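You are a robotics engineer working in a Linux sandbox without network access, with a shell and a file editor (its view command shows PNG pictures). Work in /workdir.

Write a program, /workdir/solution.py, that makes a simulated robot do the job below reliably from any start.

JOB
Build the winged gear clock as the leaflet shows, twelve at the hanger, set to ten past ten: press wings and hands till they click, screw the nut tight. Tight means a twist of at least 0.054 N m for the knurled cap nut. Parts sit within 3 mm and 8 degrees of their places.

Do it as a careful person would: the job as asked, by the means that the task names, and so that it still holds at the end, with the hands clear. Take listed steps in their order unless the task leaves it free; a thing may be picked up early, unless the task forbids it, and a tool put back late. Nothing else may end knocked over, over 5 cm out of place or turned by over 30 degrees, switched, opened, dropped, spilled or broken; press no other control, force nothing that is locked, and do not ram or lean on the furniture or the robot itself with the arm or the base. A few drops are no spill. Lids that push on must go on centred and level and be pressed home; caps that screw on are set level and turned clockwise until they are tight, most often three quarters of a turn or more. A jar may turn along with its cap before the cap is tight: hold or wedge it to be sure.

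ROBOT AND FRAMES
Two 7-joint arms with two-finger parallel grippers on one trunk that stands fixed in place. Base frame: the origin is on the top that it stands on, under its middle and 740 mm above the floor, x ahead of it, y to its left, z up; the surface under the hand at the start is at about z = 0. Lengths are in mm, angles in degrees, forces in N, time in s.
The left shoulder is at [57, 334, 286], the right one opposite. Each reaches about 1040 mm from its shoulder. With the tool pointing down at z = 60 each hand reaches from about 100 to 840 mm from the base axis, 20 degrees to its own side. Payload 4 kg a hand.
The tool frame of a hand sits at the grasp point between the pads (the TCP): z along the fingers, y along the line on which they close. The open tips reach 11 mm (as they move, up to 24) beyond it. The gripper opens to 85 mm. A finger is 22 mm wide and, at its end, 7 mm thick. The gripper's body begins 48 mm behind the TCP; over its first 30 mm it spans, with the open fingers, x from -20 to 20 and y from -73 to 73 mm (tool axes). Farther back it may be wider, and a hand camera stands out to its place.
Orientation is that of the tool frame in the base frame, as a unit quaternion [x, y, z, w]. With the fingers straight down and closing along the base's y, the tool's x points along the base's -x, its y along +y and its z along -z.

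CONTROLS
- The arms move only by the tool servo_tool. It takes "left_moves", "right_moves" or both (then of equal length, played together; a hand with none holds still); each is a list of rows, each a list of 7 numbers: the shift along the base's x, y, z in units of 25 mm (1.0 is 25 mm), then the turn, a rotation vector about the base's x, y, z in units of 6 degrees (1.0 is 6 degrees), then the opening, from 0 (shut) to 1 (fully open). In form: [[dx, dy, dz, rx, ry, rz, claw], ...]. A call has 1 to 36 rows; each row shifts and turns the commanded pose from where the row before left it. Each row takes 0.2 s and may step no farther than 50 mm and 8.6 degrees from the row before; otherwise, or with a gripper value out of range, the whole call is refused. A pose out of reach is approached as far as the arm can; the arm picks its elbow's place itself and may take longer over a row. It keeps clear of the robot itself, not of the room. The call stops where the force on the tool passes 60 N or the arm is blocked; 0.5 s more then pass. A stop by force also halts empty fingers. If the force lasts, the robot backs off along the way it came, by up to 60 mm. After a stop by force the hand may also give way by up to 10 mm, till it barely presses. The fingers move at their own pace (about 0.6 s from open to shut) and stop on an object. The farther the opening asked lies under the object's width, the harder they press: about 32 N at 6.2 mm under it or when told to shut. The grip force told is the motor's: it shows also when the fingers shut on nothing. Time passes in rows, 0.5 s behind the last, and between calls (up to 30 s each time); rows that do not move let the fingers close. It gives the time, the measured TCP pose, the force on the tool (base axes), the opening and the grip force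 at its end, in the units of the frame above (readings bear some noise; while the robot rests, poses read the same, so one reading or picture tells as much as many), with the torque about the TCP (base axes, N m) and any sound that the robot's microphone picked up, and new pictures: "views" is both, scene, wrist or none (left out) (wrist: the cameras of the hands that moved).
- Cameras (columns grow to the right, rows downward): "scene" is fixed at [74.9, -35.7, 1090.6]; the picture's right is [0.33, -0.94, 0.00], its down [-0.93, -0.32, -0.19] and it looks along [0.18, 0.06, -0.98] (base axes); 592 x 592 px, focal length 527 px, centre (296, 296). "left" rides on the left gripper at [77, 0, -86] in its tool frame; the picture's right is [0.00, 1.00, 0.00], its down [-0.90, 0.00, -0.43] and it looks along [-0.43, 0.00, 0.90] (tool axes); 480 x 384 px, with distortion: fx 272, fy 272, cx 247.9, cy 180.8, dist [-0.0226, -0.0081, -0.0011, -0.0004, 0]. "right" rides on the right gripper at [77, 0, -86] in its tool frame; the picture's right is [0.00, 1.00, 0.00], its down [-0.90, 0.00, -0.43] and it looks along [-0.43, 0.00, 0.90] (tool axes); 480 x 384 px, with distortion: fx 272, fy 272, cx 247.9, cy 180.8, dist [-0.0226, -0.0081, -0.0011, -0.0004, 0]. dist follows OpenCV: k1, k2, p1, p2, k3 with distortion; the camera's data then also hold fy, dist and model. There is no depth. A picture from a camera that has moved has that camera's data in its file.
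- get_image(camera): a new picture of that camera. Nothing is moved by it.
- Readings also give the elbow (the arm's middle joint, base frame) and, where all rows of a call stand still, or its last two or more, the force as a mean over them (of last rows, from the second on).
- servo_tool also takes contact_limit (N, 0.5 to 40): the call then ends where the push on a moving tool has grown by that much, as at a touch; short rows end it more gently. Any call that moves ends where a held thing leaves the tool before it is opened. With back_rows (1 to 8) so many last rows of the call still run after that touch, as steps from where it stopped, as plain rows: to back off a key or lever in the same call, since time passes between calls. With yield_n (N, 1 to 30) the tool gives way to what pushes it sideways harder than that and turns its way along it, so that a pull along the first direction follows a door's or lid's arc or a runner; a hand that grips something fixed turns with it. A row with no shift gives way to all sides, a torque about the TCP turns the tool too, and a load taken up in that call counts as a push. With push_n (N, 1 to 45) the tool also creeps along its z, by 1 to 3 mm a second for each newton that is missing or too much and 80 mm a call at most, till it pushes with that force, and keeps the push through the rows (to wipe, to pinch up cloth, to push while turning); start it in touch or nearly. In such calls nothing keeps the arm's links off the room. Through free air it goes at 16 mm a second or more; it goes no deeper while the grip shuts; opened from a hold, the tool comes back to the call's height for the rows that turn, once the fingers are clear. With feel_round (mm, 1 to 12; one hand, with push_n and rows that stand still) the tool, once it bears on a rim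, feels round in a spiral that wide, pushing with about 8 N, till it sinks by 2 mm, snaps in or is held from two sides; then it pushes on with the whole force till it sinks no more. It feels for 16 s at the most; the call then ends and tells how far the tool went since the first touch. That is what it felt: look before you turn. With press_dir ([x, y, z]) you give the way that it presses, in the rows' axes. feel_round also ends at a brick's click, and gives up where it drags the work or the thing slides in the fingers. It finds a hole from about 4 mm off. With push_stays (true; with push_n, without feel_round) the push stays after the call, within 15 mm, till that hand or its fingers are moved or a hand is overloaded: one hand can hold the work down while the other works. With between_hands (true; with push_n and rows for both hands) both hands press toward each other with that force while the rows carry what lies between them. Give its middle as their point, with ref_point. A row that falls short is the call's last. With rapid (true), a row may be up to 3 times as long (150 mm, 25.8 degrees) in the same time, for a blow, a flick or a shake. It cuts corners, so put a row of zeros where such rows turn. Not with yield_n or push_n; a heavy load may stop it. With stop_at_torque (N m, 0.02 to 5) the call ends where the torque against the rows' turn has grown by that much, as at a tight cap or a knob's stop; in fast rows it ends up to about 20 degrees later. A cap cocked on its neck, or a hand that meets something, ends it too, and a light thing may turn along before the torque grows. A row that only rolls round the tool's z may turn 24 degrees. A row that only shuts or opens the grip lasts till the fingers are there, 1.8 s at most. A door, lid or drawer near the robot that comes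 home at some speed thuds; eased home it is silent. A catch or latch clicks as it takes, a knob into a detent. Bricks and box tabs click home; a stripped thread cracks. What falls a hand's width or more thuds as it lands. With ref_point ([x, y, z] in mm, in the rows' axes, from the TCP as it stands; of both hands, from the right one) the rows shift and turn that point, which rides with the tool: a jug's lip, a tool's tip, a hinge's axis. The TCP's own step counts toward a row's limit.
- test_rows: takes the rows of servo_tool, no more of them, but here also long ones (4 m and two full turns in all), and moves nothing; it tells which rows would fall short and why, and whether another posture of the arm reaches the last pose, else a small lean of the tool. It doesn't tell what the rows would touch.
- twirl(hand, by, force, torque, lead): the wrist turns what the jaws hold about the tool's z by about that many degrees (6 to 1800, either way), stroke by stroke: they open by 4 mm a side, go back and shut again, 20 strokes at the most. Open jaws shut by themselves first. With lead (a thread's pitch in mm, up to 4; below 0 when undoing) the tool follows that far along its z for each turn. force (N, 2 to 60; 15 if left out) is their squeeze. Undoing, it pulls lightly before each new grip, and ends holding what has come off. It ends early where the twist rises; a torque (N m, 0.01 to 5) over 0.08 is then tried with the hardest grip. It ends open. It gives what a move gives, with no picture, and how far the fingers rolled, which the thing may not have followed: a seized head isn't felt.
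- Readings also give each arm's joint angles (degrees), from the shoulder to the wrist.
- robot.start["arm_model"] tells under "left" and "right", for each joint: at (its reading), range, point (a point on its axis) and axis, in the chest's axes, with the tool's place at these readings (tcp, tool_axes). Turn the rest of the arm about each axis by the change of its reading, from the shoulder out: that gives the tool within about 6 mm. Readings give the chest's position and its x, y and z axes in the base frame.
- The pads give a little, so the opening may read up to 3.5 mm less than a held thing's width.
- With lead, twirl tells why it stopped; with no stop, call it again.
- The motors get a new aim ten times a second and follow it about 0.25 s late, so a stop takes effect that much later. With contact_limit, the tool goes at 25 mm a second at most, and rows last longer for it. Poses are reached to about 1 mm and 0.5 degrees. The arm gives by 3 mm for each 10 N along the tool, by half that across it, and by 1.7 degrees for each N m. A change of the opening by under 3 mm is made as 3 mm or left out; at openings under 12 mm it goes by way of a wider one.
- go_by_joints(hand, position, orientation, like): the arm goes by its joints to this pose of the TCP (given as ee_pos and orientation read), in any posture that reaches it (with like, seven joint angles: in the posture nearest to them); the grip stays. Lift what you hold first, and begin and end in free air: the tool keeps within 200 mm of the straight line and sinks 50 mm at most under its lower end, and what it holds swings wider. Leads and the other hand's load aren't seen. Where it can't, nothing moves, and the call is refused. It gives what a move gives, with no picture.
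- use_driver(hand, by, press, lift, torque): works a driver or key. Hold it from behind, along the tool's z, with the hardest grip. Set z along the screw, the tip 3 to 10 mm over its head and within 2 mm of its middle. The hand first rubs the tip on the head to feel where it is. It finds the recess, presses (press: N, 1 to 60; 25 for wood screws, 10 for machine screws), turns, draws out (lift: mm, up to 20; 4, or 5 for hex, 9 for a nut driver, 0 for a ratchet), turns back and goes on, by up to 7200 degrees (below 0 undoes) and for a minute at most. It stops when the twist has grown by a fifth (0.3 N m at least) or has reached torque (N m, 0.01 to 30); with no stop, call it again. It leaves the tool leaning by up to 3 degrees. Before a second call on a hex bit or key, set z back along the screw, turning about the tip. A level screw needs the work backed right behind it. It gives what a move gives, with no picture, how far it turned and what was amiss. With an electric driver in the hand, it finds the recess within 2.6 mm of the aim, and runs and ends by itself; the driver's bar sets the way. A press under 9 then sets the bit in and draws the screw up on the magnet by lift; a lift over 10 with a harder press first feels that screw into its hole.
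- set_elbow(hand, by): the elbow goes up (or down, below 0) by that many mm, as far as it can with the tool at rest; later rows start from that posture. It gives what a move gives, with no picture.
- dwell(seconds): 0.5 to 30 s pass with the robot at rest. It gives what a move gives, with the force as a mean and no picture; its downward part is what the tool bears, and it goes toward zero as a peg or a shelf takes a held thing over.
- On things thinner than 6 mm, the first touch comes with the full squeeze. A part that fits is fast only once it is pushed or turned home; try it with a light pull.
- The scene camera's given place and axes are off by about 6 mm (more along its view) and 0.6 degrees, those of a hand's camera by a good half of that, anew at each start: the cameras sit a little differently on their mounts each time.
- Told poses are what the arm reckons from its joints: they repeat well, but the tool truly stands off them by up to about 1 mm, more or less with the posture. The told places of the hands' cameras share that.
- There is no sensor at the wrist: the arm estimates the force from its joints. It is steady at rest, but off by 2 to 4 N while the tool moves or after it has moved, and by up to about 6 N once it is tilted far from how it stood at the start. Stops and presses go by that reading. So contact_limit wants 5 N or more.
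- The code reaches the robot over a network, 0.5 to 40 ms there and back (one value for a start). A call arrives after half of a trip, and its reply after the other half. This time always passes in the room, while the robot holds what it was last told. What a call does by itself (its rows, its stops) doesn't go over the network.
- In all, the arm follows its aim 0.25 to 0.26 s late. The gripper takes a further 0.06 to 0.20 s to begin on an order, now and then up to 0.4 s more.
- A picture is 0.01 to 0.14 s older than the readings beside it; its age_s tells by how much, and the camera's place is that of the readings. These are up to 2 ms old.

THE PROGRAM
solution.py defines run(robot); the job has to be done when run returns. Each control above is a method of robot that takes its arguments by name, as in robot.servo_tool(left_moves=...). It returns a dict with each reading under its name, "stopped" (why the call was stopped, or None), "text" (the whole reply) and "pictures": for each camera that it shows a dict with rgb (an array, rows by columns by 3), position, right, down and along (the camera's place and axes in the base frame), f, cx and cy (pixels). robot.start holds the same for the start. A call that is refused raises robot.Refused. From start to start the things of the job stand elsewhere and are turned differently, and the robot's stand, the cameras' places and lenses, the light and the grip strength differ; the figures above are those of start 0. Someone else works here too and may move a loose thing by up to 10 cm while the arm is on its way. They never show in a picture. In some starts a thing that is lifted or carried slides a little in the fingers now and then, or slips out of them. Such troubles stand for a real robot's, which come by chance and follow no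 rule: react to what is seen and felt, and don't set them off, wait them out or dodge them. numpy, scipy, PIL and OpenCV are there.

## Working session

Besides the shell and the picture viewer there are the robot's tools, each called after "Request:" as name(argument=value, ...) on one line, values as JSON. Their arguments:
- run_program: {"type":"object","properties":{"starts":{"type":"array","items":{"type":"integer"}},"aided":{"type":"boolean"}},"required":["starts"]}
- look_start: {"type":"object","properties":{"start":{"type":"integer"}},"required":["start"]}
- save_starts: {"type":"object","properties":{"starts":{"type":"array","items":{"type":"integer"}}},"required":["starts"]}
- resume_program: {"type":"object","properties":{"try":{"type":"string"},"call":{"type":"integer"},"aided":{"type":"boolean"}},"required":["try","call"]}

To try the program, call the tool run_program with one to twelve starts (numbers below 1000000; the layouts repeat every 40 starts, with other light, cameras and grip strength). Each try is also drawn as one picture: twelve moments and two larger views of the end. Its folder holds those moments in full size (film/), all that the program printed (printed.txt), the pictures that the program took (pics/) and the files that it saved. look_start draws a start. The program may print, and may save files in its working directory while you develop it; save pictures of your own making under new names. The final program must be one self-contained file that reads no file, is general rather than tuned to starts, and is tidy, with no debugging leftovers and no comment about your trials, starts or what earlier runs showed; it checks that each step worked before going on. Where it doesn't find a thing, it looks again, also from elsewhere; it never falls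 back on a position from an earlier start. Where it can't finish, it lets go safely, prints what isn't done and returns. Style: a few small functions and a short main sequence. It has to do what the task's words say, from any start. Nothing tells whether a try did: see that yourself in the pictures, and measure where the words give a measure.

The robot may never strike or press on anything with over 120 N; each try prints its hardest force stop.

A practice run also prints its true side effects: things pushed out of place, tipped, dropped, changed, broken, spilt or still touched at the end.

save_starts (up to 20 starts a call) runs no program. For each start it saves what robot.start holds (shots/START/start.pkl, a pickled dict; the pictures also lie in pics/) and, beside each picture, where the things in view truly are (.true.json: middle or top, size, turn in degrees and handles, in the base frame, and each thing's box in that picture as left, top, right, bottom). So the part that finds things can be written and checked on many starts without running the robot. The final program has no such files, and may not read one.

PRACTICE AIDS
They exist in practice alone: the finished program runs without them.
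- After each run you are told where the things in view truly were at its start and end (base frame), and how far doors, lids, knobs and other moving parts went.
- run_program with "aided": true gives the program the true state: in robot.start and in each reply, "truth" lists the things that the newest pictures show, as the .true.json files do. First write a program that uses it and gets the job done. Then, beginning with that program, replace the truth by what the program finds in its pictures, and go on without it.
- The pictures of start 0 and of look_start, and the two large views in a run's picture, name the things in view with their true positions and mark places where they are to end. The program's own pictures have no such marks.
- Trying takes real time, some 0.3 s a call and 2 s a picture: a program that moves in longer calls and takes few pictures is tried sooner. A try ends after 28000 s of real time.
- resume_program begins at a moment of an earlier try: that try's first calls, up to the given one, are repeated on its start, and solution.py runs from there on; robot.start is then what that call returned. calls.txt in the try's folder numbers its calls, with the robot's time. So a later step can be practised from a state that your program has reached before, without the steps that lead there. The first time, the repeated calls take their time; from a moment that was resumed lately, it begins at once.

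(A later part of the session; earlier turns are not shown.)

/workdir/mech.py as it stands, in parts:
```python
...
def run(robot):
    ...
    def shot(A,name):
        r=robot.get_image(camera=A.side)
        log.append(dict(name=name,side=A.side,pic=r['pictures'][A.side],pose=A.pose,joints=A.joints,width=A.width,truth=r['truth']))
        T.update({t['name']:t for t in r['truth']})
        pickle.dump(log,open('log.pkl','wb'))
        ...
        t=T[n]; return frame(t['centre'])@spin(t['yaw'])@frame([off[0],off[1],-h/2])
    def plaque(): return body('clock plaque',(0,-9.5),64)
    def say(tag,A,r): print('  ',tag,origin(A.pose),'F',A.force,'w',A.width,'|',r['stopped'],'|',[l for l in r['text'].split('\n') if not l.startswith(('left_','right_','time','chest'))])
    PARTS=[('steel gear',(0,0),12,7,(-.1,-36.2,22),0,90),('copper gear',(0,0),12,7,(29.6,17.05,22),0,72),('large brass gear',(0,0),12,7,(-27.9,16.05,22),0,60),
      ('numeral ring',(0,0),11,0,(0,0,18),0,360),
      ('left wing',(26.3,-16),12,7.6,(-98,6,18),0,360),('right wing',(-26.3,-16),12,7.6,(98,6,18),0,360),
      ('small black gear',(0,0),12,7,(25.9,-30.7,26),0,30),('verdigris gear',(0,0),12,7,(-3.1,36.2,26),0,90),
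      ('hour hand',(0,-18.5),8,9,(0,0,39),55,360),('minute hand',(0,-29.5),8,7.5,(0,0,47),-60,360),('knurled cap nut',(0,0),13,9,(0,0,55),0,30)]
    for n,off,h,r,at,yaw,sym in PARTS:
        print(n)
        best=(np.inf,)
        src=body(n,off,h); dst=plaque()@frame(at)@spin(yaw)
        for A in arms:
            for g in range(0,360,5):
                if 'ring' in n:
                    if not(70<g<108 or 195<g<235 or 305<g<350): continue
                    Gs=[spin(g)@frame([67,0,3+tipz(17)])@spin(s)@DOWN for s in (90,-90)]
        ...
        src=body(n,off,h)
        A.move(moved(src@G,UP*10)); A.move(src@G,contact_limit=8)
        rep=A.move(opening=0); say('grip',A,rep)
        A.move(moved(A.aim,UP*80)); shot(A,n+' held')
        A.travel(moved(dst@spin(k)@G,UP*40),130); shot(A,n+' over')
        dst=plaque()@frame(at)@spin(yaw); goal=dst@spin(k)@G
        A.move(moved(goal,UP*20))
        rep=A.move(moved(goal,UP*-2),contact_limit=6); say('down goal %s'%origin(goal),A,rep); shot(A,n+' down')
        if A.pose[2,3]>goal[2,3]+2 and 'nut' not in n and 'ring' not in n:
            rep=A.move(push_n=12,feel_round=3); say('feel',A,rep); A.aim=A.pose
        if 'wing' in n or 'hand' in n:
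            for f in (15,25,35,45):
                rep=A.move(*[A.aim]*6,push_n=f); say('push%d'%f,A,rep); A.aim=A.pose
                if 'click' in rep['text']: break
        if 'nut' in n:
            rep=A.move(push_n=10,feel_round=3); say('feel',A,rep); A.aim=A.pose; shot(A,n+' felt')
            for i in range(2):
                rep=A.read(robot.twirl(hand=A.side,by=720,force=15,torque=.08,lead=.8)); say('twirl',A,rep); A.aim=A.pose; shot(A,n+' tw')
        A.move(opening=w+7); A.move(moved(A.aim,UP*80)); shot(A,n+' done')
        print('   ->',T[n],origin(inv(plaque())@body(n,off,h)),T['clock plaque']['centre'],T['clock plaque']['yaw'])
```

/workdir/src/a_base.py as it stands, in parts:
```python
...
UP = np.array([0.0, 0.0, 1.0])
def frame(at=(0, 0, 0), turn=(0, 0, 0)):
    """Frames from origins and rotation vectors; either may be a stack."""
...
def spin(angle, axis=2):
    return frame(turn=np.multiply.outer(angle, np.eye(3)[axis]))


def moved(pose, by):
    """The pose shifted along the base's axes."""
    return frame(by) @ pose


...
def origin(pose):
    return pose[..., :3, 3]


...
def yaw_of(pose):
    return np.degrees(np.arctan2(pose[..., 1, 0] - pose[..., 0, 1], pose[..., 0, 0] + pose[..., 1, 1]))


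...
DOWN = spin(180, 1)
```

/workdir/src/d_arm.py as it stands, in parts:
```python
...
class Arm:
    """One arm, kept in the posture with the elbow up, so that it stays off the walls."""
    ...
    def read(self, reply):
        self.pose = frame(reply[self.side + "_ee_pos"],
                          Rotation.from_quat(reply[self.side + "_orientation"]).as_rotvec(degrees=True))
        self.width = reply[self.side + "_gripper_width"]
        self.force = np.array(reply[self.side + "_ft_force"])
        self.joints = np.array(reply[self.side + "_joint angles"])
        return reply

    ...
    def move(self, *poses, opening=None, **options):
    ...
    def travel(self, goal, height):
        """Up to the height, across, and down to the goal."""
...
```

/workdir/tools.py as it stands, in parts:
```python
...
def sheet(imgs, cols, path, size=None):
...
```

View /workdir/runs/010_start36/film.png

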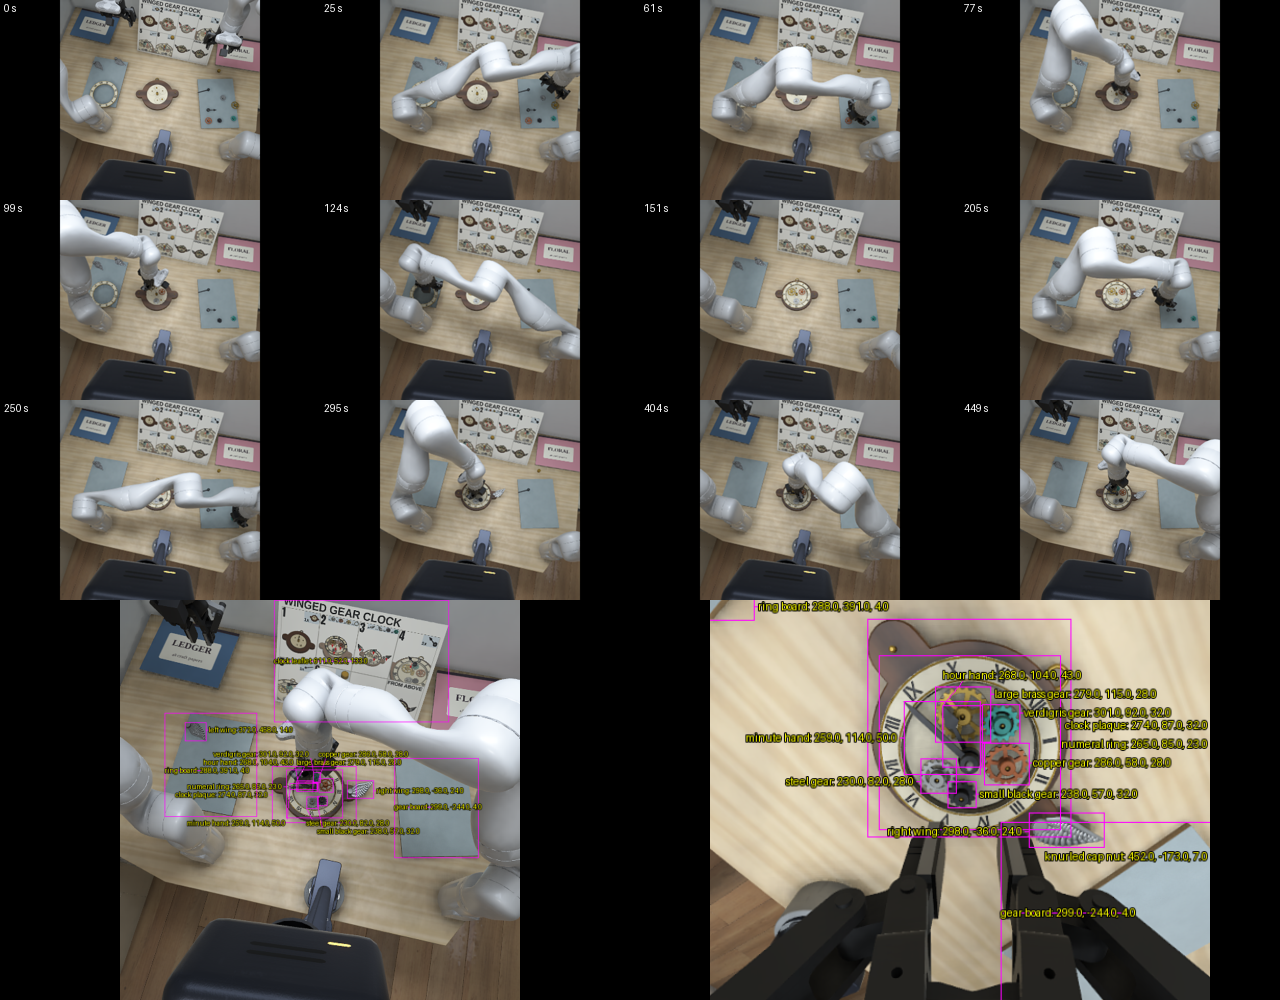

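```bash
cd /workdir; python - <<'E'
from tools import *
log=pickle.load(open('runs/010_start36/log.pkl','rb'))
ims=[]
for l in log:
    if l['name'] in ('steel gear held','steel gear over','steel gear down','right wing over','right wing down','numeral ring over','hour hand over','hour hand done','minute hand over','minute hand down','knurled cap nut pre','knurled cap nut held'):
        im=l['pic']['rgb'][:,:,::-1].copy(); cv2.putText(im,l['name'],(5,20),0,.6,(0,0,255),2); ims.append(im)
    if 'cap' in l['name'] or 'hand' in l['name']: print(l['name'],[(t['name'][:6],t['centre'],t['tilt']) for t in l['truth'] if 'cap' in t['name'] or 'hand' in t['name']])
sheet(ims,4,'v/s.png')
E
sed -n 1,3p runs/010_start36/calls.txt; grep -n -i "pop\|snap" runs/010_start36/calls.txt | head
```

```text
hour hand pre [('hour h', [249.0, -219.0, 12.0], 0), ('minute', [347.0, -159.0, 12.0], 0), ('knurle', [491.0, -228.0, 7.0], 0)]
hour hand held [('hour h', [249.0, -219.0, 93.0], 0), ('minute', [347.0, -159.0, 12.0], 0), ('knurle', [491.0, -228.0, 7.0], 0)]
hour hand over [('hour h', [271.0, 106.0, 82.0], 1), ('minute', [347.0, -159.0, 12.0], 0), ('knurle', [491.0, -228.0, 7.0], 0)]
hour hand down [('hour h', [270.0, 106.0, 54.0], 7), ('minute', [347.0, -159.0, 12.0], 0), ('knurle', [491.0, -228.0, 7.0], 0)]
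hour hand done [('hour h', [267.0, 109.0, 44.0], 0), ('minute', [347.0, -159.0, 12.0], 0), ('knurle', [491.0, -228.0, 7.0], 0)]
minute hand pre [('hour h', [267.0, 109.0, 44.0], 0), ('minute', [347.0, -159.0, 12.0], 0), ('knurle', [491.0, -228.0, 7.0], 0)]
minute hand held [('hour h', [267.0, 109.0, 44.0], 0), ('minute', [347.0, -159.0, 92.0], 0), ('knurle', [491.0, -228.0, 7.0], 0)]
minute hand over [('hour h', [267.0, 109.0, 44.0], 0), ('minute', [278.0, 64.0, 91.0], 0), ('knurle', [491.0, -228.0, 7.0], 0)]
minute hand down [('hour h', [267.0, 109.0, 44.0], 0), ('minute', [279.0, 64.0, 52.0], 1), ('knurle', [491.0, -228.0, 7.0], 0)]
minute hand felt [('hour h', [268.0, 104.0, 43.0], 0), ('minute', [274.0, 58.0, 52.0], 0), ('knurle', [491.0, -228.0, 7.0], 0)]
minute hand tw [('hour h', [268.0, 104.0, 43.0], 0), ('minute', [273.0, 58.0, 51.0], 4), ('knurle', [491.0, -228.0, 7.0], 0)]
minute hand tw [('hour h', [268.0, 104.0, 43.0], 0), ('minute', [259.0, 114.0, 50.0], 6), ('knurle', [491.0, -228.0, 7.0], 0)]
minute hand done [('hour h', [268.0, 104.0, 43.0], 0), ('minute', [259.0, 114.0, 50.0], 6), ('knurle', [491.0, -228.0, 7.0], 0)]
knurled cap nut pre [('hour h', [268.0, 104.0, 43.0], 0), ('minute', [259.0, 114.0, 50.0], 6), ('knurle', [491.0, -228.0, 7.0], 0)]
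knurled cap nut held [('hour h', [268.0, 104.0, 43.0], 0), ('minute', [259.0, 114.0, 50.0], 6), ('knurle', [452.0, -173.0, 7.0], 0)]
knurled cap nut over [('hour h', [268.0, 104.0, 43.0], 0), ('minute', [259.0, 114.0, 50.0], 6), ('knurle', [452.0, -173.0, 7.0], 0)]
knurled cap nut down [('hour h', [268.0, 104.0, 43.0], 0), ('minute', [259.0, 114.0, 50.0], 6), ('knurle', [452.0, -173.0, 7.0], 0)]
knurled cap nut felt [('hour h', [268.0, 104.0, 43.0], 0), ('minute', [259.0, 114.0, 50.0], 6), ('knurle', [452.0, -173.0, 7.0], 0)]
knurled cap nut tw [('hour h', [268.0, 104.0, 43.0], 0), ('minute', [259.0, 114.0, 50.0], 6), ('knurle', [452.0, -173.0, 7.0], 0)]
knurled cap nut tw [('hour h', [268.0, 104.0, 43.0], 0), ('minute', [259.0, 114.0, 50.0], 6), ('knurle', [452.0, -173.0, 7.0], 0)]
knurled cap nut done [('hour h', [268.0, 104.0, 43.0], 0), ('minute', [259.0, 114.0, 50.0], 6), ('knurle', [452.0, -173.0, 7.0], 0)]
1 1.1 s servo_tool
2 2.2 s servo_tool
3 10.1 s go_by_joints
```

View /workdir/v/s.png

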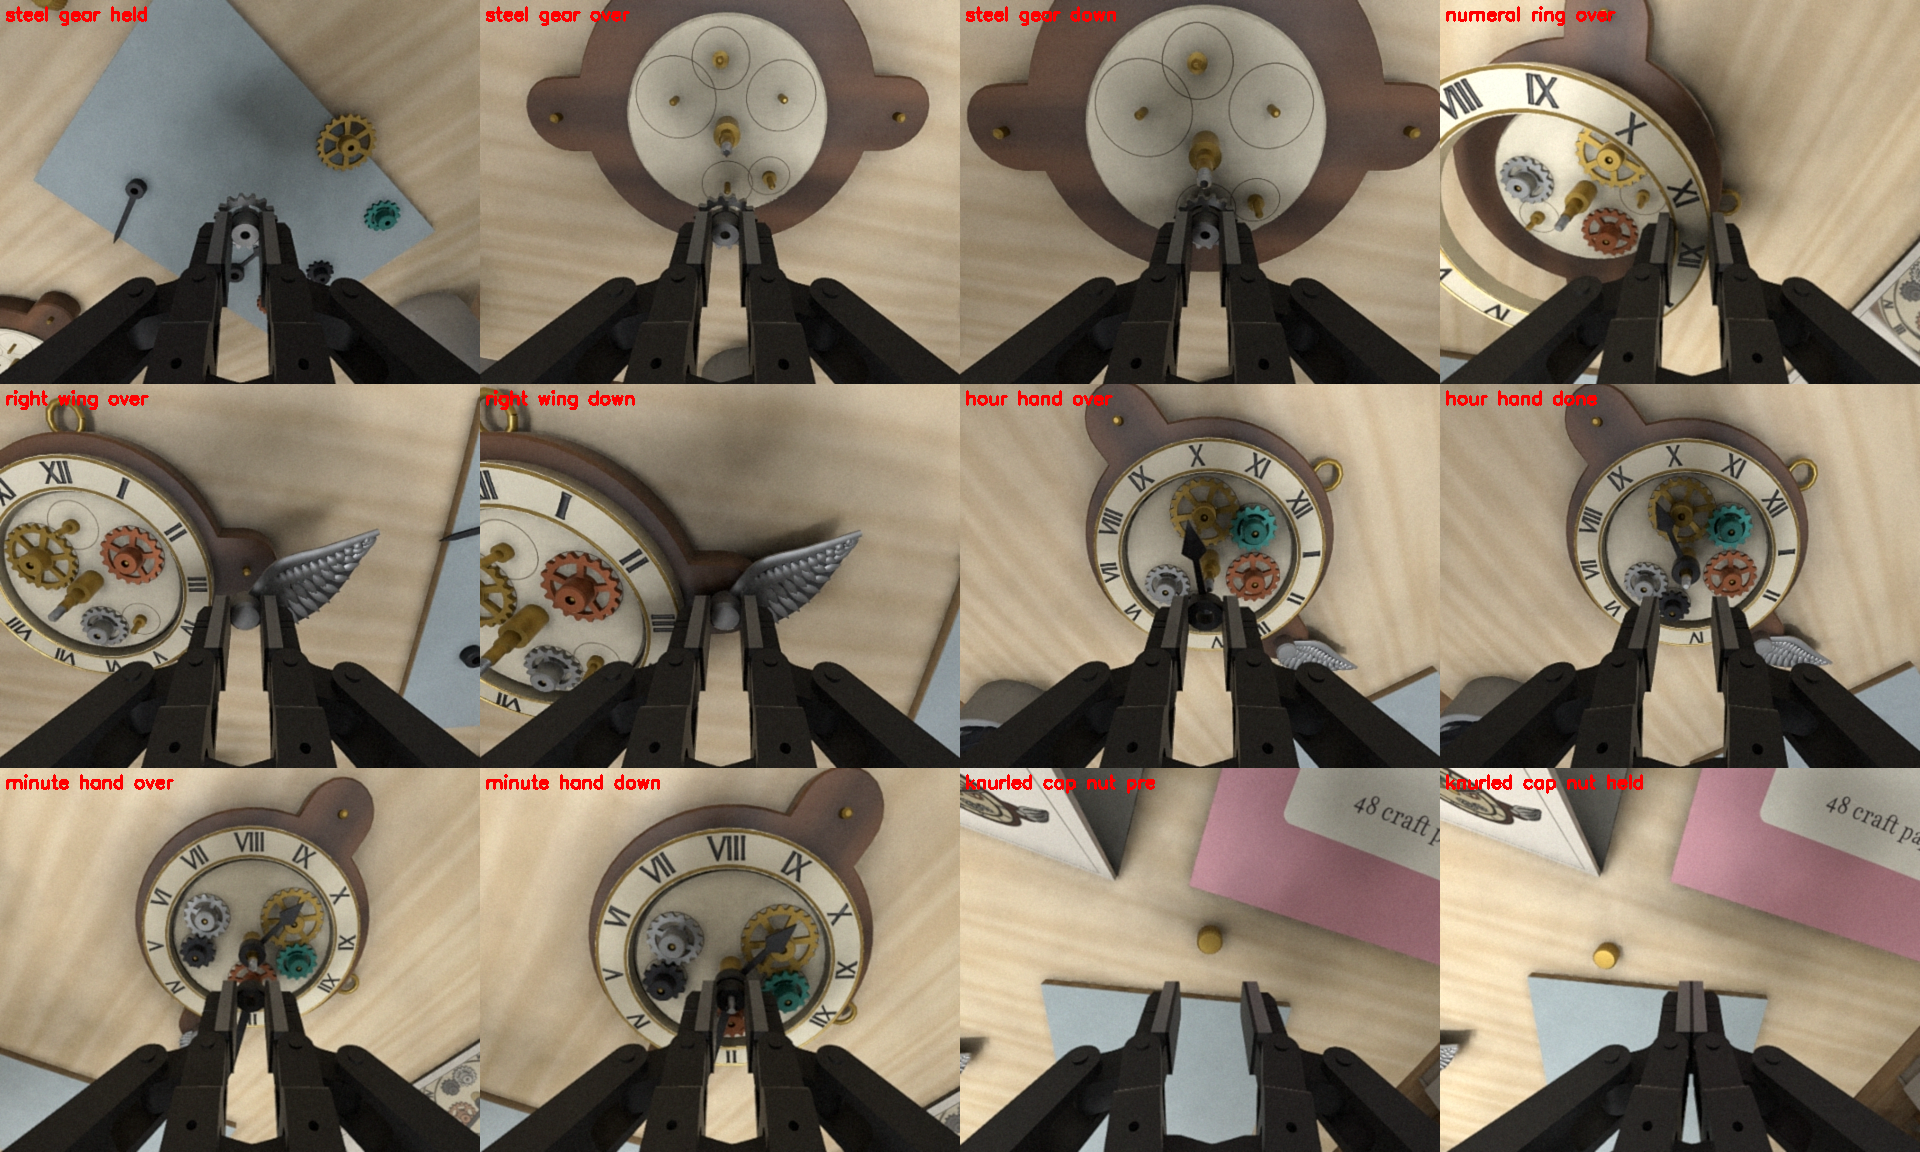

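```bash
cd /workdir; python - <<'E'
import pickle,numpy as np
log=pickle.load(open('runs/010_start36/log.pkl','rb'))
from scipy.spatial.transform import Rotation as R
for l in log:
    if 'hour' in l['name'] or 'right wing' in l['name']:
        k=l['name'][:4]
        print(l['name'],[(t['yaw'],t['tilt']) for t in l['truth'] if t['name'][:4]==k],round(np.degrees(np.arctan2(l['pose'][1,0],l['pose'][0,0]))))
E
python - <<'E'
s=open('/workdir/mech.py').read()
s=s.replace("for n,off,h,r,at,yaw,sym in PARTS:","for n,off,h,r,at,yaw,sym in [PARTS[i] for i in (4,5,8,9,10)]:")
s=s.replace("""    def say(tag,A,r): print('  ',tag,origin(A.pose),'F',A.force,'w',A.width,'|',r['stopped'],'|',[l for l in r['text'].split('\\n') if not l.startswith(('left_','right_','time','chest'))])""",
"""    def say(tag,A,r): print('  ',tag,origin(A.pose),'F',A.force,'Tz',r[A.side+'_torque'][2],'w',A.width,'|',str(r['stopped'])[-60:],'|',[l[-50:] for l in r['text'].split('\\n') if not l.startswith(('left','right','time','chest','stopped','heard'))])
    old=Arm.read
    def rd(self,r):
        if 'heard' in r['text']: print('     HEARD',r.get('heard'),[l for l in r['text'].split('\\n') if 'heard' in l],origin(self.pose))
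        return old(self,r)
    Arm.read=rd""")
s=s.replace("'nut' not in n and","'cap' not in n and").replace("if 'nut' in n:","if 'cap' in n:")
s=s.replace("""            for f in (15,25,35,45):
                rep=A.move(*[A.aim]*6,push_n=f); say('push%d'%f,A,rep); A.aim=A.pose
                if 'click' in rep['text']: break""","""            for f in (10,18):
                rep=A.move(*[A.aim]*6,push_n=f); say('push%d'%f,A,rep); A.aim=A.pose
            A.move(opening=w+7); z=A.aim[2,3]; A.move(moved(A.aim,UP*14)); A.move(opening={'h':10,'m':8}.get(n[0],0)); shot(A,n+' open')
            rep=A.move(moved(A.aim,UP*-12),contact_limit=6); say('touch',A,rep)
            for f in (15,25,35,45):
                rep=A.move(*[A.aim]*6,push_n=f); say('top%d'%f,A,rep); A.aim=A.pose
            A.move(moved(A.aim,UP*20))""")
s=s.replace("for i in range(2):","for i in range(3):").replace("print('   ->',T[n],","print('   ->',T[n]['yaw']-T['clock plaque']['yaw'],T[n]['tilt'],")
s=s.replace("say('twirl',A,rep);","say('twirl',A,rep); print(T[n]['centre'],T[n]['yaw'],T['minute hand']['yaw'],T['clock plaque']['yaw']);")
open('/workdir/mech.py','w').write(s)
E
cat src/a_base.py src/d_arm.py mech.py > solution.py
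```

```text
right wing pre [(-152.0, 0)] -62
right wing held [(-153.0, 1)] -62
right wing over [(-84.0, 2)] 11
right wing down [(-84.0, 0)] 11
right wing done [(-86.0, 0)] 11
hour hand pre [(-167.0, 0)] -77
hour hand held [(-166.0, 0)] -77
hour hand over [(-16.0, 1)] 65
hour hand down [(-12.0, 7)] 65
hour hand done [(-4.0, 0)] 65
```

Request:
run_program(starts=[35], aided=true)

```text
start 35: the program ran to its end; ended at 212 s after 168 calls; force stops 0; side effects: none; picture: runs/011_start35/film.png
truly, at the start (base frame, mm): clock plaque middle [285.0, 77.0, 32.0], turned -136.0 degrees; numeral ring middle [249.0, 482.0, 13.0], turned -79.0 degrees; large brass gear middle [309.0, -323.0, 14.0], turned 130.0 degrees; copper gear middle [193.0, -158.0, 14.0], turned -119.0 degrees; steel gear middle [362.0, -227.0, 14.0], turned 153.0 degrees; verdigris gear middle [218.0, -293.0, 14.0], turned -86.0 degrees; small black gear middle [214.0, -235.0, 14.0], turned -86.0 degrees; hour hand middle [269.0, -195.0, 12.0], turned -176.0 degrees; minute hand middle [422.0, -142.0, 12.0], turned 116.0 degrees; left wing middle [460.0, 472.0, 14.0], turned -81.0 degrees; right wing middle [435.0, 348.0, 14.0], turned 34.0 degrees; knurled cap nut middle [487.0, -326.0, 7.0], turned -156.0 degrees; ring board middle [327.0, 415.0, 4.0], turned -97.0 degrees; clock leaflet middle [610.0, 94.0, 133.0], turned -91.0 degrees; ledger paper pad middle [630.0, 560.0, 6.0], turned -93.0 degrees; gear board middle [314.0, -228.0, 4.0], turned -86.0 degrees
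truly, at the end (base frame, mm): clock plaque middle [282.0, 75.0, 32.0], turned -136.0 degrees; numeral ring middle [249.0, 482.0, 13.0], turned -79.0 degrees; copper gear middle [193.0, -158.0, 14.0], turned -119.0 degrees; steel gear middle [362.0, -227.0, 14.0], turned 153.0 degrees; verdigris gear middle [218.0, -293.0, 14.0], turned -86.0 degrees; small black gear middle [214.0, -235.0, 14.0], turned -86.0 degrees; hour hand middle [295.0, 84.0, 43.0], turned -80.0 degrees; minute hand middle [268.0, 53.0, 51.0], turned 164.0 degrees; left wing middle [381.0, 148.0, 24.0], turned -140.0 degrees; right wing middle [203.0, -20.0, 24.0], turned -136.0 degrees; clock leaflet middle [610.0, 94.0, 133.0], turned -91.0 degrees; gear board middle [314.0, -228.0, 4.0], turned -86.0 degrees; ring board middle [327.0, 415.0, 4.0], turned -97.0 degrees
z 0.0 w 17.9 | None | []
   push18 [276.3  81.2  66.4] F [-1.9  3.5 18.7] Tz 0.01 w 17.9 | None | []
   touch [275.9  81.4  71.3] F [-0.2  0.6  1.4] Tz -0.09 w 9.6 | ose now lies on the row's line, as far along as the tool got | []
   top15 [275.9  81.2  71.2] F [-2.2  2.9 16.9] Tz -0.08 w 9.6 | None | []
   top25 [275.9  81.   71.1] F [-3.7  4.6 27. ] Tz -0.09 w 9.9 | None | []
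   top35 [276.   80.7  71.2] F [-4.4  5.7 33.5] Tz -0.05 w 10.4 | None | []
   top45 [276.   80.7  71.1] F [-5.8  5.8 43.6] Tz -0.06 w 10.4 | None | []
   -> 56.0 0 [-0.3  1.7 39. ] [282.0, 75.0, 32.0] -136.0
minute hand
   grip [ 448.5 -129.1   34.6] F [-1.2 -0.3  1. ] Tz 0.08 w 14.7 | None | []
   down goal [275.4  81.8  74.3] [276.   81.7  75. ] F [ 0.1 -0.1  1.8] Tz 0.07 w 14.7 | ose now lies on the row's line, as far along as the tool got | []
   push10 [276.   81.7  74.8] F [ 0.5 -2.2  9. ] Tz 0.07 w 14.7 | None | []
     HEARD snap ['heard: snap'] [276.   81.7  74.8]
   push18 [275.9  81.4  73.8] F [-1.2 -4.6 17.3] Tz 0.05 w 14.7 | None | []
   touch [275.5  81.5  79.2] F [-0.6 -0.9  1.4] Tz -0.01 w 7.7 | ose now lies on the row's line, as far along as the tool got | []
   top15 [275.6  81.6  79. ] F [-2.3 -4.8 14.9] Tz 0.05 w 7.7 | None | []
   top25 [275.6  81.6  79. ] F [-3.7 -7.6 24.8] Tz 0.01 w 7.7 | None | []
   top35 [275.7  81.5  78.9] F [ -5.  -10.6  34.8] Tz 0.02 w 7.7 | None | []
   top45 [275.8  81.5  78.8] F [ -6.4 -13.5  44.9] Tz 0.06 w 8.0 | None | []
   -> 300.0 0 [-0.2  0.9 47. ] [282.0, 75.0, 32.0] -136.0
knurled cap nut
   grip [ 486.7 -325.    28.6] F [-1.  -0.2  0. ] Tz 0.14 w 0.0 | None | []
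   down goal [275.4  81.8  82.2] [276.   81.2  87.2] F [-1.4 -0.9  1.2] Tz 0.1 w 0.0 | ose now lies on the row's line, as far along as the tool got | []
   feel [276.1  79.6  87.1] F [1.1 1.1 6.5] Tz 0.03 w 0.0 | None | ['tool went since the first touch: [0.1, -1.7, -0.1]']
   twirl [275.2  78.9  87.2] F [-1.   0.4  0. ] Tz 0.12 w 0.0 | the jaws are shut, and hold nothing | ['fingers rolled: 0.0', 'strokes: 0']
[429.0, -350.0, 7.0] -154.0 164.0 -136.0
   twirl [275.2  79.   87.2] F [-0.9  0.6 -0.5] Tz 0.12 w 0.0 | the jaws are shut, and hold nothing | ['fingers rolled: 0.0', 'strokes: 0']
[429.0, -350.0, 7.0] -154.0 164.0 -136.0
   twirl [275.2  79.   87.2] F [-0.9  0.6 -0.5] Tz 0.1 w 0.0 | the jaws are shut, and hold nothing | ['fingers rolled: 0.0', 'strokes: 0']
[429.0, -350.0, 7.0] -154.0 164.0 -136.0
   -> -18.0 0 [189.5 417.3   0.5] [282.0, 75.0, 32.0] -136.0
```

```bash
cd /workdir; cut -c1-260 runs/011_start35/printed.txt
```

```text
left wing
   grip [448.3 443.4  38.3] F [-0.7  0.8  1.4] Tz -0.2 w 15.7 | None | []
   down goal [353.1 147.6  47.8] [353.4 147.4  49.3] F [0.2 0.4 1.7] Tz 0.0 w 15.7 | ose now lies on the row's line, as far along as the tool got | []
   push10 [354.1 147.3  48.5] F [-0.4  1.7  8.9] Tz -0.14 w 15.7 | None | []
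   push18 [354.2 147.4  48. ] F [-1.6  3.5 17.9] Tz -0.15 w 15.7 | None | []
   touch [353.6 147.3  55. ] F [-1.   0.8  2.6] Tz -0.01 w 0.0 | ose now lies on the row's line, as far along as the tool got | []
   top15 [353.8 147.6  53.9] F [-1.6  3.1 13.7] Tz -0.01 w 0.0 | None | []
   top25 [353.8 147.6  53.6] F [-3.7  4.5 26. ] Tz -0.02 w 0.0 | None | []
     HEARD snap ['heard: snap'] [353.8 147.6  53.6]
   top35 [353.5 147.7  52.7] F [-7.   4.7 34.1] Tz -0.14 w 0.0 | None | []
   top45 [353.6 147.6  52.7] F [-9.1  6.  46.3] Tz -0.14 w 0.0 | None | []
   -> -4.0 0 [-96.8   8.   18. ] [283.0, 75.0, 32.0] -136.0
right wing
   grip [421.9 320.   38.4] F [-0.8  0.4  1.3] Tz -0.14 w 16.0 | None | []
   down goal [210.1   9.4  47.8] [210.3   9.6  49.5] F [-2.1  1.1  2.4] Tz -0.01 w 16.0 | ose now lies on the row's line, as far along as the tool got | []
   push10 [210.4   9.1  49.3] F [-2.6  2.4  9. ] Tz 0.05 w 16.0 | None | []
   push18 [209.9   8.8  48.3] F [-3.   4.1 16.7] Tz 0.05 w 16.0 | None | []
   touch [210.3   8.9  55.2] F [-1.4 -0.1  1.5] Tz -0.1 w 0.0 | ose now lies on the row's line, as far along as the tool got | []
   top15 [209.5   8.4  54. ] F [-4.   0.9 15.5] Tz -0.01 w 0.0 | None | []
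     HEARD snap ['heard: snap'] [209.5   8.4  54. ]
   top25 [209.2   8.6  52.9] F [-5.7  4.2 25.4] Tz 0.02 w 0.0 | None | []
   top35 [209.2   8.5  52.9] F [-6.7  6.  35.3] Tz 0.04 w 0.0 | None | []
   top45 [209.2   8.4  52.8] F [-7.6  7.7 44.9] Tz 0.04 w 0.0 | None | []
   -> 0.0 0 [97.9  7.  18. ] [283.0, 75.0, 32.0] -136.0
hour hand
   grip [ 267.6 -175.7   35.6] F [-0.7 -1.   1.4] Tz -0.09 w 17.9 | None | []
     HEARD snap ['heard: snap'] [276.4  81.1  85.4]
   down goal [276.4  81.8  66.2] [276.3  81.2  66.4] F [ 0.9  0.1 -0.4] Tz 0.0 w 17.9 | ose now lies on the row's line, as far along as the tool got | []
   push10 [276.3  81.2  66.4] F [-1.   2.3 11.2] Tz 0.0 w 17.9 | None | []
   push18 [276.3  81.2  66.4] F [-1.9  3.5 18.7] Tz 0.01 w 17.9 | None | []
   touch [275.9  81.4  71.3] F [-0.2  0.6  1.4] Tz -0.09 w 9.6 | ose now lies on the row's line, as far along as the tool got | []
   top15 [275.9  81.2  71.2] F [-2.2  2.9 16.9] Tz -0.08 w 9.6 | None | []
   top25 [275.9  81.   71.1] F [-3.7  4.6 27. ] Tz -0.09 w 9.9 | None | []
   top35 [276.   80.7  71.2] F [-4.4  5.7 33.5] Tz -0.05 w 10.4 | None | []
   top45 [276.   80.7  71.1] F [-5.8  5.8 43.6] Tz -0.06 w 10.4 | None | []
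   -> 56.0 0 [-0.3  1.7 39. ] [282.0, 75.0, 32.0] -136.0
minute hand
   grip [ 448.5 -129.1   34.6] F [-1.2 -0.3  1. ] Tz 0.08 w 14.7 | None | []
   down goal [275.4  81.8  74.3] [276.   81.7  75. ] F [ 0.1 -0.1  1.8] Tz 0.07 w 14.7 | ose now lies on the row's line, as far along as the tool got | []
   push10 [276.   81.7  74.8] F [ 0.5 -2.2  9. ] Tz 0.07 w 14.7 | None | []
     HEARD snap ['heard: snap'] [276.   81.7  74.8]
   push18 [275.9  81.4  73.8] F [-1.2 -4.6 17.3] Tz 0.05 w 14.7 | None | []
   touch [275.5  81.5  79.2] F [-0.6 -0.9  1.4] Tz -0.01 w 7.7 | ose now lies on the row's line, as far along as the tool got | []
   top15 [275.6  81.6  79. ] F [-2.3 -4.8 14.9] Tz 0.05 w 7.7 | None | []
   top25 [275.6  81.6  79. ] F [-3.7 -7.6 24.8] Tz 0.01 w 7.7 | None | []
   top35 [275.7  81.5  78.9] F [ -5.  -10.6  34.8] Tz 0.02 w 7.7 | None | []
   top45 [275.8  81.5  78.8] F [ -6.4 -13.5  44.9] Tz 0.06 w 8.0 | None | []
   -> 300.0 0 [-0.2  0.9 47. ] [282.0, 75.0, 32.0] -136.0
knurled cap nut
   grip [ 486.7 -325.    28.6] F [-1.  -0.2  0. ] Tz 0.14 w 0.0 | None | []
   down goal [275.4  81.8  82.2] [276.   81.2  87.2] F [-1.4 -0.9  1.2] Tz 0.1 w 0.0 | ose now lies on the row's line, as far along as the tool got | []
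   feel [276.1  79.6  87.1] F [1.1 1.1 6.5] Tz 0.03 w 0.0 | None | ['tool went since the first touch: [0.1, -1.7, -0.1]']
   twirl [275.2  78.9  87.2] F [-1.   0.4  0. ] Tz 0.12 w 0.0 | the jaws are shut, and hold nothing | ['fingers rolled: 0.0', 'strokes: 0']
[429.0, -350.0, 7.0] -154.0 164.0 -136.0
   twirl [275.2  79.   87.2] F [-0.9  0.6 -0.5] Tz 0.12 w 0.0 | the jaws are shut, and hold nothing | ['fingers rolled: 0.0', 'strokes: 0']
[429.0, -350.0, 7.0] -154.0 164.0 -136.0
   twirl [275.2  79.   87.2] F [-0.9  0.6 -0.5] Tz 0.1 w 0.0 | the jaws are shut, and hold nothing | ['fingers rolled: 0.0', 'strokes: 0']
[429.0, -350.0, 7.0] -154.0 164.0 -136.0
   -> -18.0 0 [189.5 417.3   0.5] [282.0, 75.0, 32.0] -136.0
```

```bash
cd /workdir; cat > mech2.py <<'E'

def tipz(w): return 24.3-57*(1-np.cos(np.arcsin((w/2-6)/57)))
def run(robot):
    np.set_printoptions(precision=1,suppress=True)
    A=Arm(robot,'right'); T={}
    def shot():
        T.update({t['name']:t for t in robot.get_image(camera=A.side)['truth']})
    def say(tag,r):
        print('  ',tag,origin(A.pose),round(yaw_of(A.pose@DOWN)),'F',A.force,'Tz',r[A.side+'_torque'][2],'w',A.width,'|',str(r['stopped'])[-90:],'|',[l[-70:] for l in r['text'].split('\n') if not l.startswith(('left','right','time','chest','stopped'))])
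        shot(); print('       nut',T[n]['centre'],T[n]['yaw'],T[n]['tilt'],'min',T['minute hand']['yaw'],'plq',T['clock plaque']['centre'],T['clock plaque']['yaw'])
    n='knurled cap nut'
    A.travel(frame([429,-350,150])@spin(180)@DOWN,150); shot(); c=np.array(T[n]['centre'])
    P=frame([c[0],c[1],4+tipz(18)])@spin(180)@DOWN
    A.move(moved(P,UP*10),opening=30); A.move(P,contact_limit=8); A.move(opening=0)
    G=frame([276,81.6,64+4+tipz(18)])@spin(230)@DOWN
    A.travel(moved(G,UP*10),130); shot()
    say('down',A.move(moved(G,UP*-10),contact_limit=6))
    say('push',A.move(*[A.aim]*4,push_n=8)); A.aim=A.pose
    for i,(by,tq) in enumerate([(360,.08),(360,.08),(360,.08),(720,.08),(720,.08),(360,.08),(180,.12)]):
        say('twirl',A.read(robot.twirl(hand=A.side,by=by,force=15,torque=tq,lead=.8))); A.aim=A.pose
    A.move(moved(A.aim,UP*50)); say('end',A.move())
E
cat src/a_base.py src/d_arm.py mech2.py > solution.py
```

```text
(no output)
```

Request:
resume_program(try="011_start35", call=168, aided=true)

```text
start 35: the program ran to its end; ended at 432 s after 32 calls; force stops 0; side effects: none; picture: runs/012_start35/film.png
truly, at the start (base frame, mm): clock plaque middle [285.0, 77.0, 32.0], turned -136.0 degrees; numeral ring middle [249.0, 482.0, 13.0], turned -79.0 degrees; large brass gear middle [309.0, -323.0, 14.0], turned 130.0 degrees; copper gear middle [193.0, -158.0, 14.0], turned -119.0 degrees; steel gear middle [362.0, -227.0, 14.0], turned 153.0 degrees; verdigris gear middle [218.0, -293.0, 14.0], turned -86.0 degrees; small black gear middle [214.0, -235.0, 14.0], turned -86.0 degrees; hour hand middle [269.0, -195.0, 12.0], turned -176.0 degrees; minute hand middle [422.0, -142.0, 12.0], turned 116.0 degrees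; left wing middle [460.0, 472.0, 14.0], turned -81.0 degrees; right wing middle [435.0, 348.0, 14.0], turned 34.0 degrees; knurled cap nut middle [487.0, -326.0, 7.0], turned -156.0 degrees; ring board middle [327.0, 415.0, 4.0], turned -97.0 degrees; clock leaflet middle [610.0, 94.0, 133.0], turned -91.0 degrees; ledger paper pad middle [630.0, 560.0, 6.0], turned -93.0 degrees; gear board middle [314.0, -228.0, 4.0], turned -86.0 degrees
truly, at the end (base frame, mm): clock plaque middle [282.0, 75.0, 32.0], turned -136.0 degrees; numeral ring middle [249.0, 482.0, 13.0], turned -79.0 degrees; copper gear middle [193.0, -158.0, 14.0], turned -119.0 degrees; small black gear middle [214.0, -235.0, 14.0], turned -86.0 degrees; hour hand middle [294.0, 84.0, 43.0], turned -81.0 degrees; minute hand middle [268.0, 53.0, 51.0], turned 163.0 degrees; left wing middle [381.0, 148.0, 24.0], turned -140.0 degrees; right wing middle [203.0, -21.0, 24.0], turned -136.0 degrees; knurled cap nut middle [276.0, 81.0, 62.0], turned -102.0 degrees; clock leaflet middle [610.0, 94.0, 133.0], turned -91.0 degrees; gear board middle [314.0, -228.0, 4.0], turned -86.0 degrees; ring board middle [327.0, 415.0, 4.0], turned -97.0 degrees
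   down [276.1  81.1  87.8] -130 F [ 0.5 -0.2  1.7] Tz 0.13 w 17.6 |  as was asked; the commanded pose now lies on the row's line, as far along as the tool got | []
       nut [276.0, 81.0, 67.0] -104.0 0 min 163.0 plq [282.0, 75.0, 32.0] -136.0
   push [276.1  81.1  87.8] -130 F [-0.3 -1.9  7.6] Tz 0.11 w 17.6 | None | []
       nut [276.0, 81.0, 67.0] -104.0 0 min 163.0 plq [282.0, 75.0, 32.0] -136.0
   twirl [275.4  80.5  86.8] 50 F [ 0.2 -1.2 -0.2] Tz 0.05 w 26.4 | None | ['fingers rolled: 360.0', 'strokes: 3']
       nut [276.0, 81.0, 66.0] -106.0 0 min 163.0 plq [282.0, 75.0, 32.0] -136.0
   twirl [275.7  80.8  85.5] 49 F [-1.5 -0.8 -0.2] Tz -0.07 w 26.4 | None | ['fingers rolled: 360.0', 'strokes: 3']
       nut [276.0, 81.0, 65.0] -107.0 0 min 163.0 plq [282.0, 75.0, 32.0] -136.0
   twirl [275.2  80.6  85.5] 49 F [-0.2 -0.9 -1.1] Tz 0.04 w 26.4 | None | ['fingers rolled: 360.0', 'strokes: 3']
       nut [276.0, 81.0, 65.0] -108.0 0 min 163.0 plq [282.0, 75.0, 32.0] -136.0
   twirl [275.4  81.   84.2] 49 F [ 0.4  0.2 -0.2] Tz -0.07 w 26.4 | None | ['fingers rolled: 720.0', 'strokes: 5']
       nut [276.0, 81.0, 63.0] -108.0 0 min 164.0 plq [282.0, 75.0, 32.0] -136.0
   twirl [275.1  81.   83.4] 119 F [-0.5 -1.2 -0.6] Tz 0.0 w 26.9 | the twist at the wrist rose to the torque asked for | ['fingers rolled: 333.0', 'strokes: 4']
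       nut [276.0, 81.0, 62.0] -98.0 0 min 163.0 plq [282.0, 75.0, 32.0] -136.0
   twirl [275.1  81.1  83.3] 116 F [-1.4 -1.6 -1.5] Tz 0.02 w 27.5 | the twist at the wrist rose to the torque asked for | ['fingers rolled: 2.0', 'strokes: 2']
       nut [276.0, 81.0, 62.0] -100.0 0 min 163.0 plq [282.0, 75.0, 32.0] -136.0
   twirl [275.   81.4  83.1] 106 F [ 0.  -0.1 -0.5] Tz -0.02 w 27.5 | the twist at the wrist rose to the torque asked for | ['fingers rolled: 1.0', 'strokes: 2']
       nut [276.0, 81.0, 62.0] -102.0 0 min 163.0 plq [282.0, 75.0, 32.0] -136.0
   end [274.8  81.3 132.9] 106 F [-0.2 -0.2 -1.3] Tz -0.06 w 0.0 | None | []
       nut [276.0, 81.0, 62.0] -102.0 0 min 163.0 plq [282.0, 75.0, 32.0] -136.0
```

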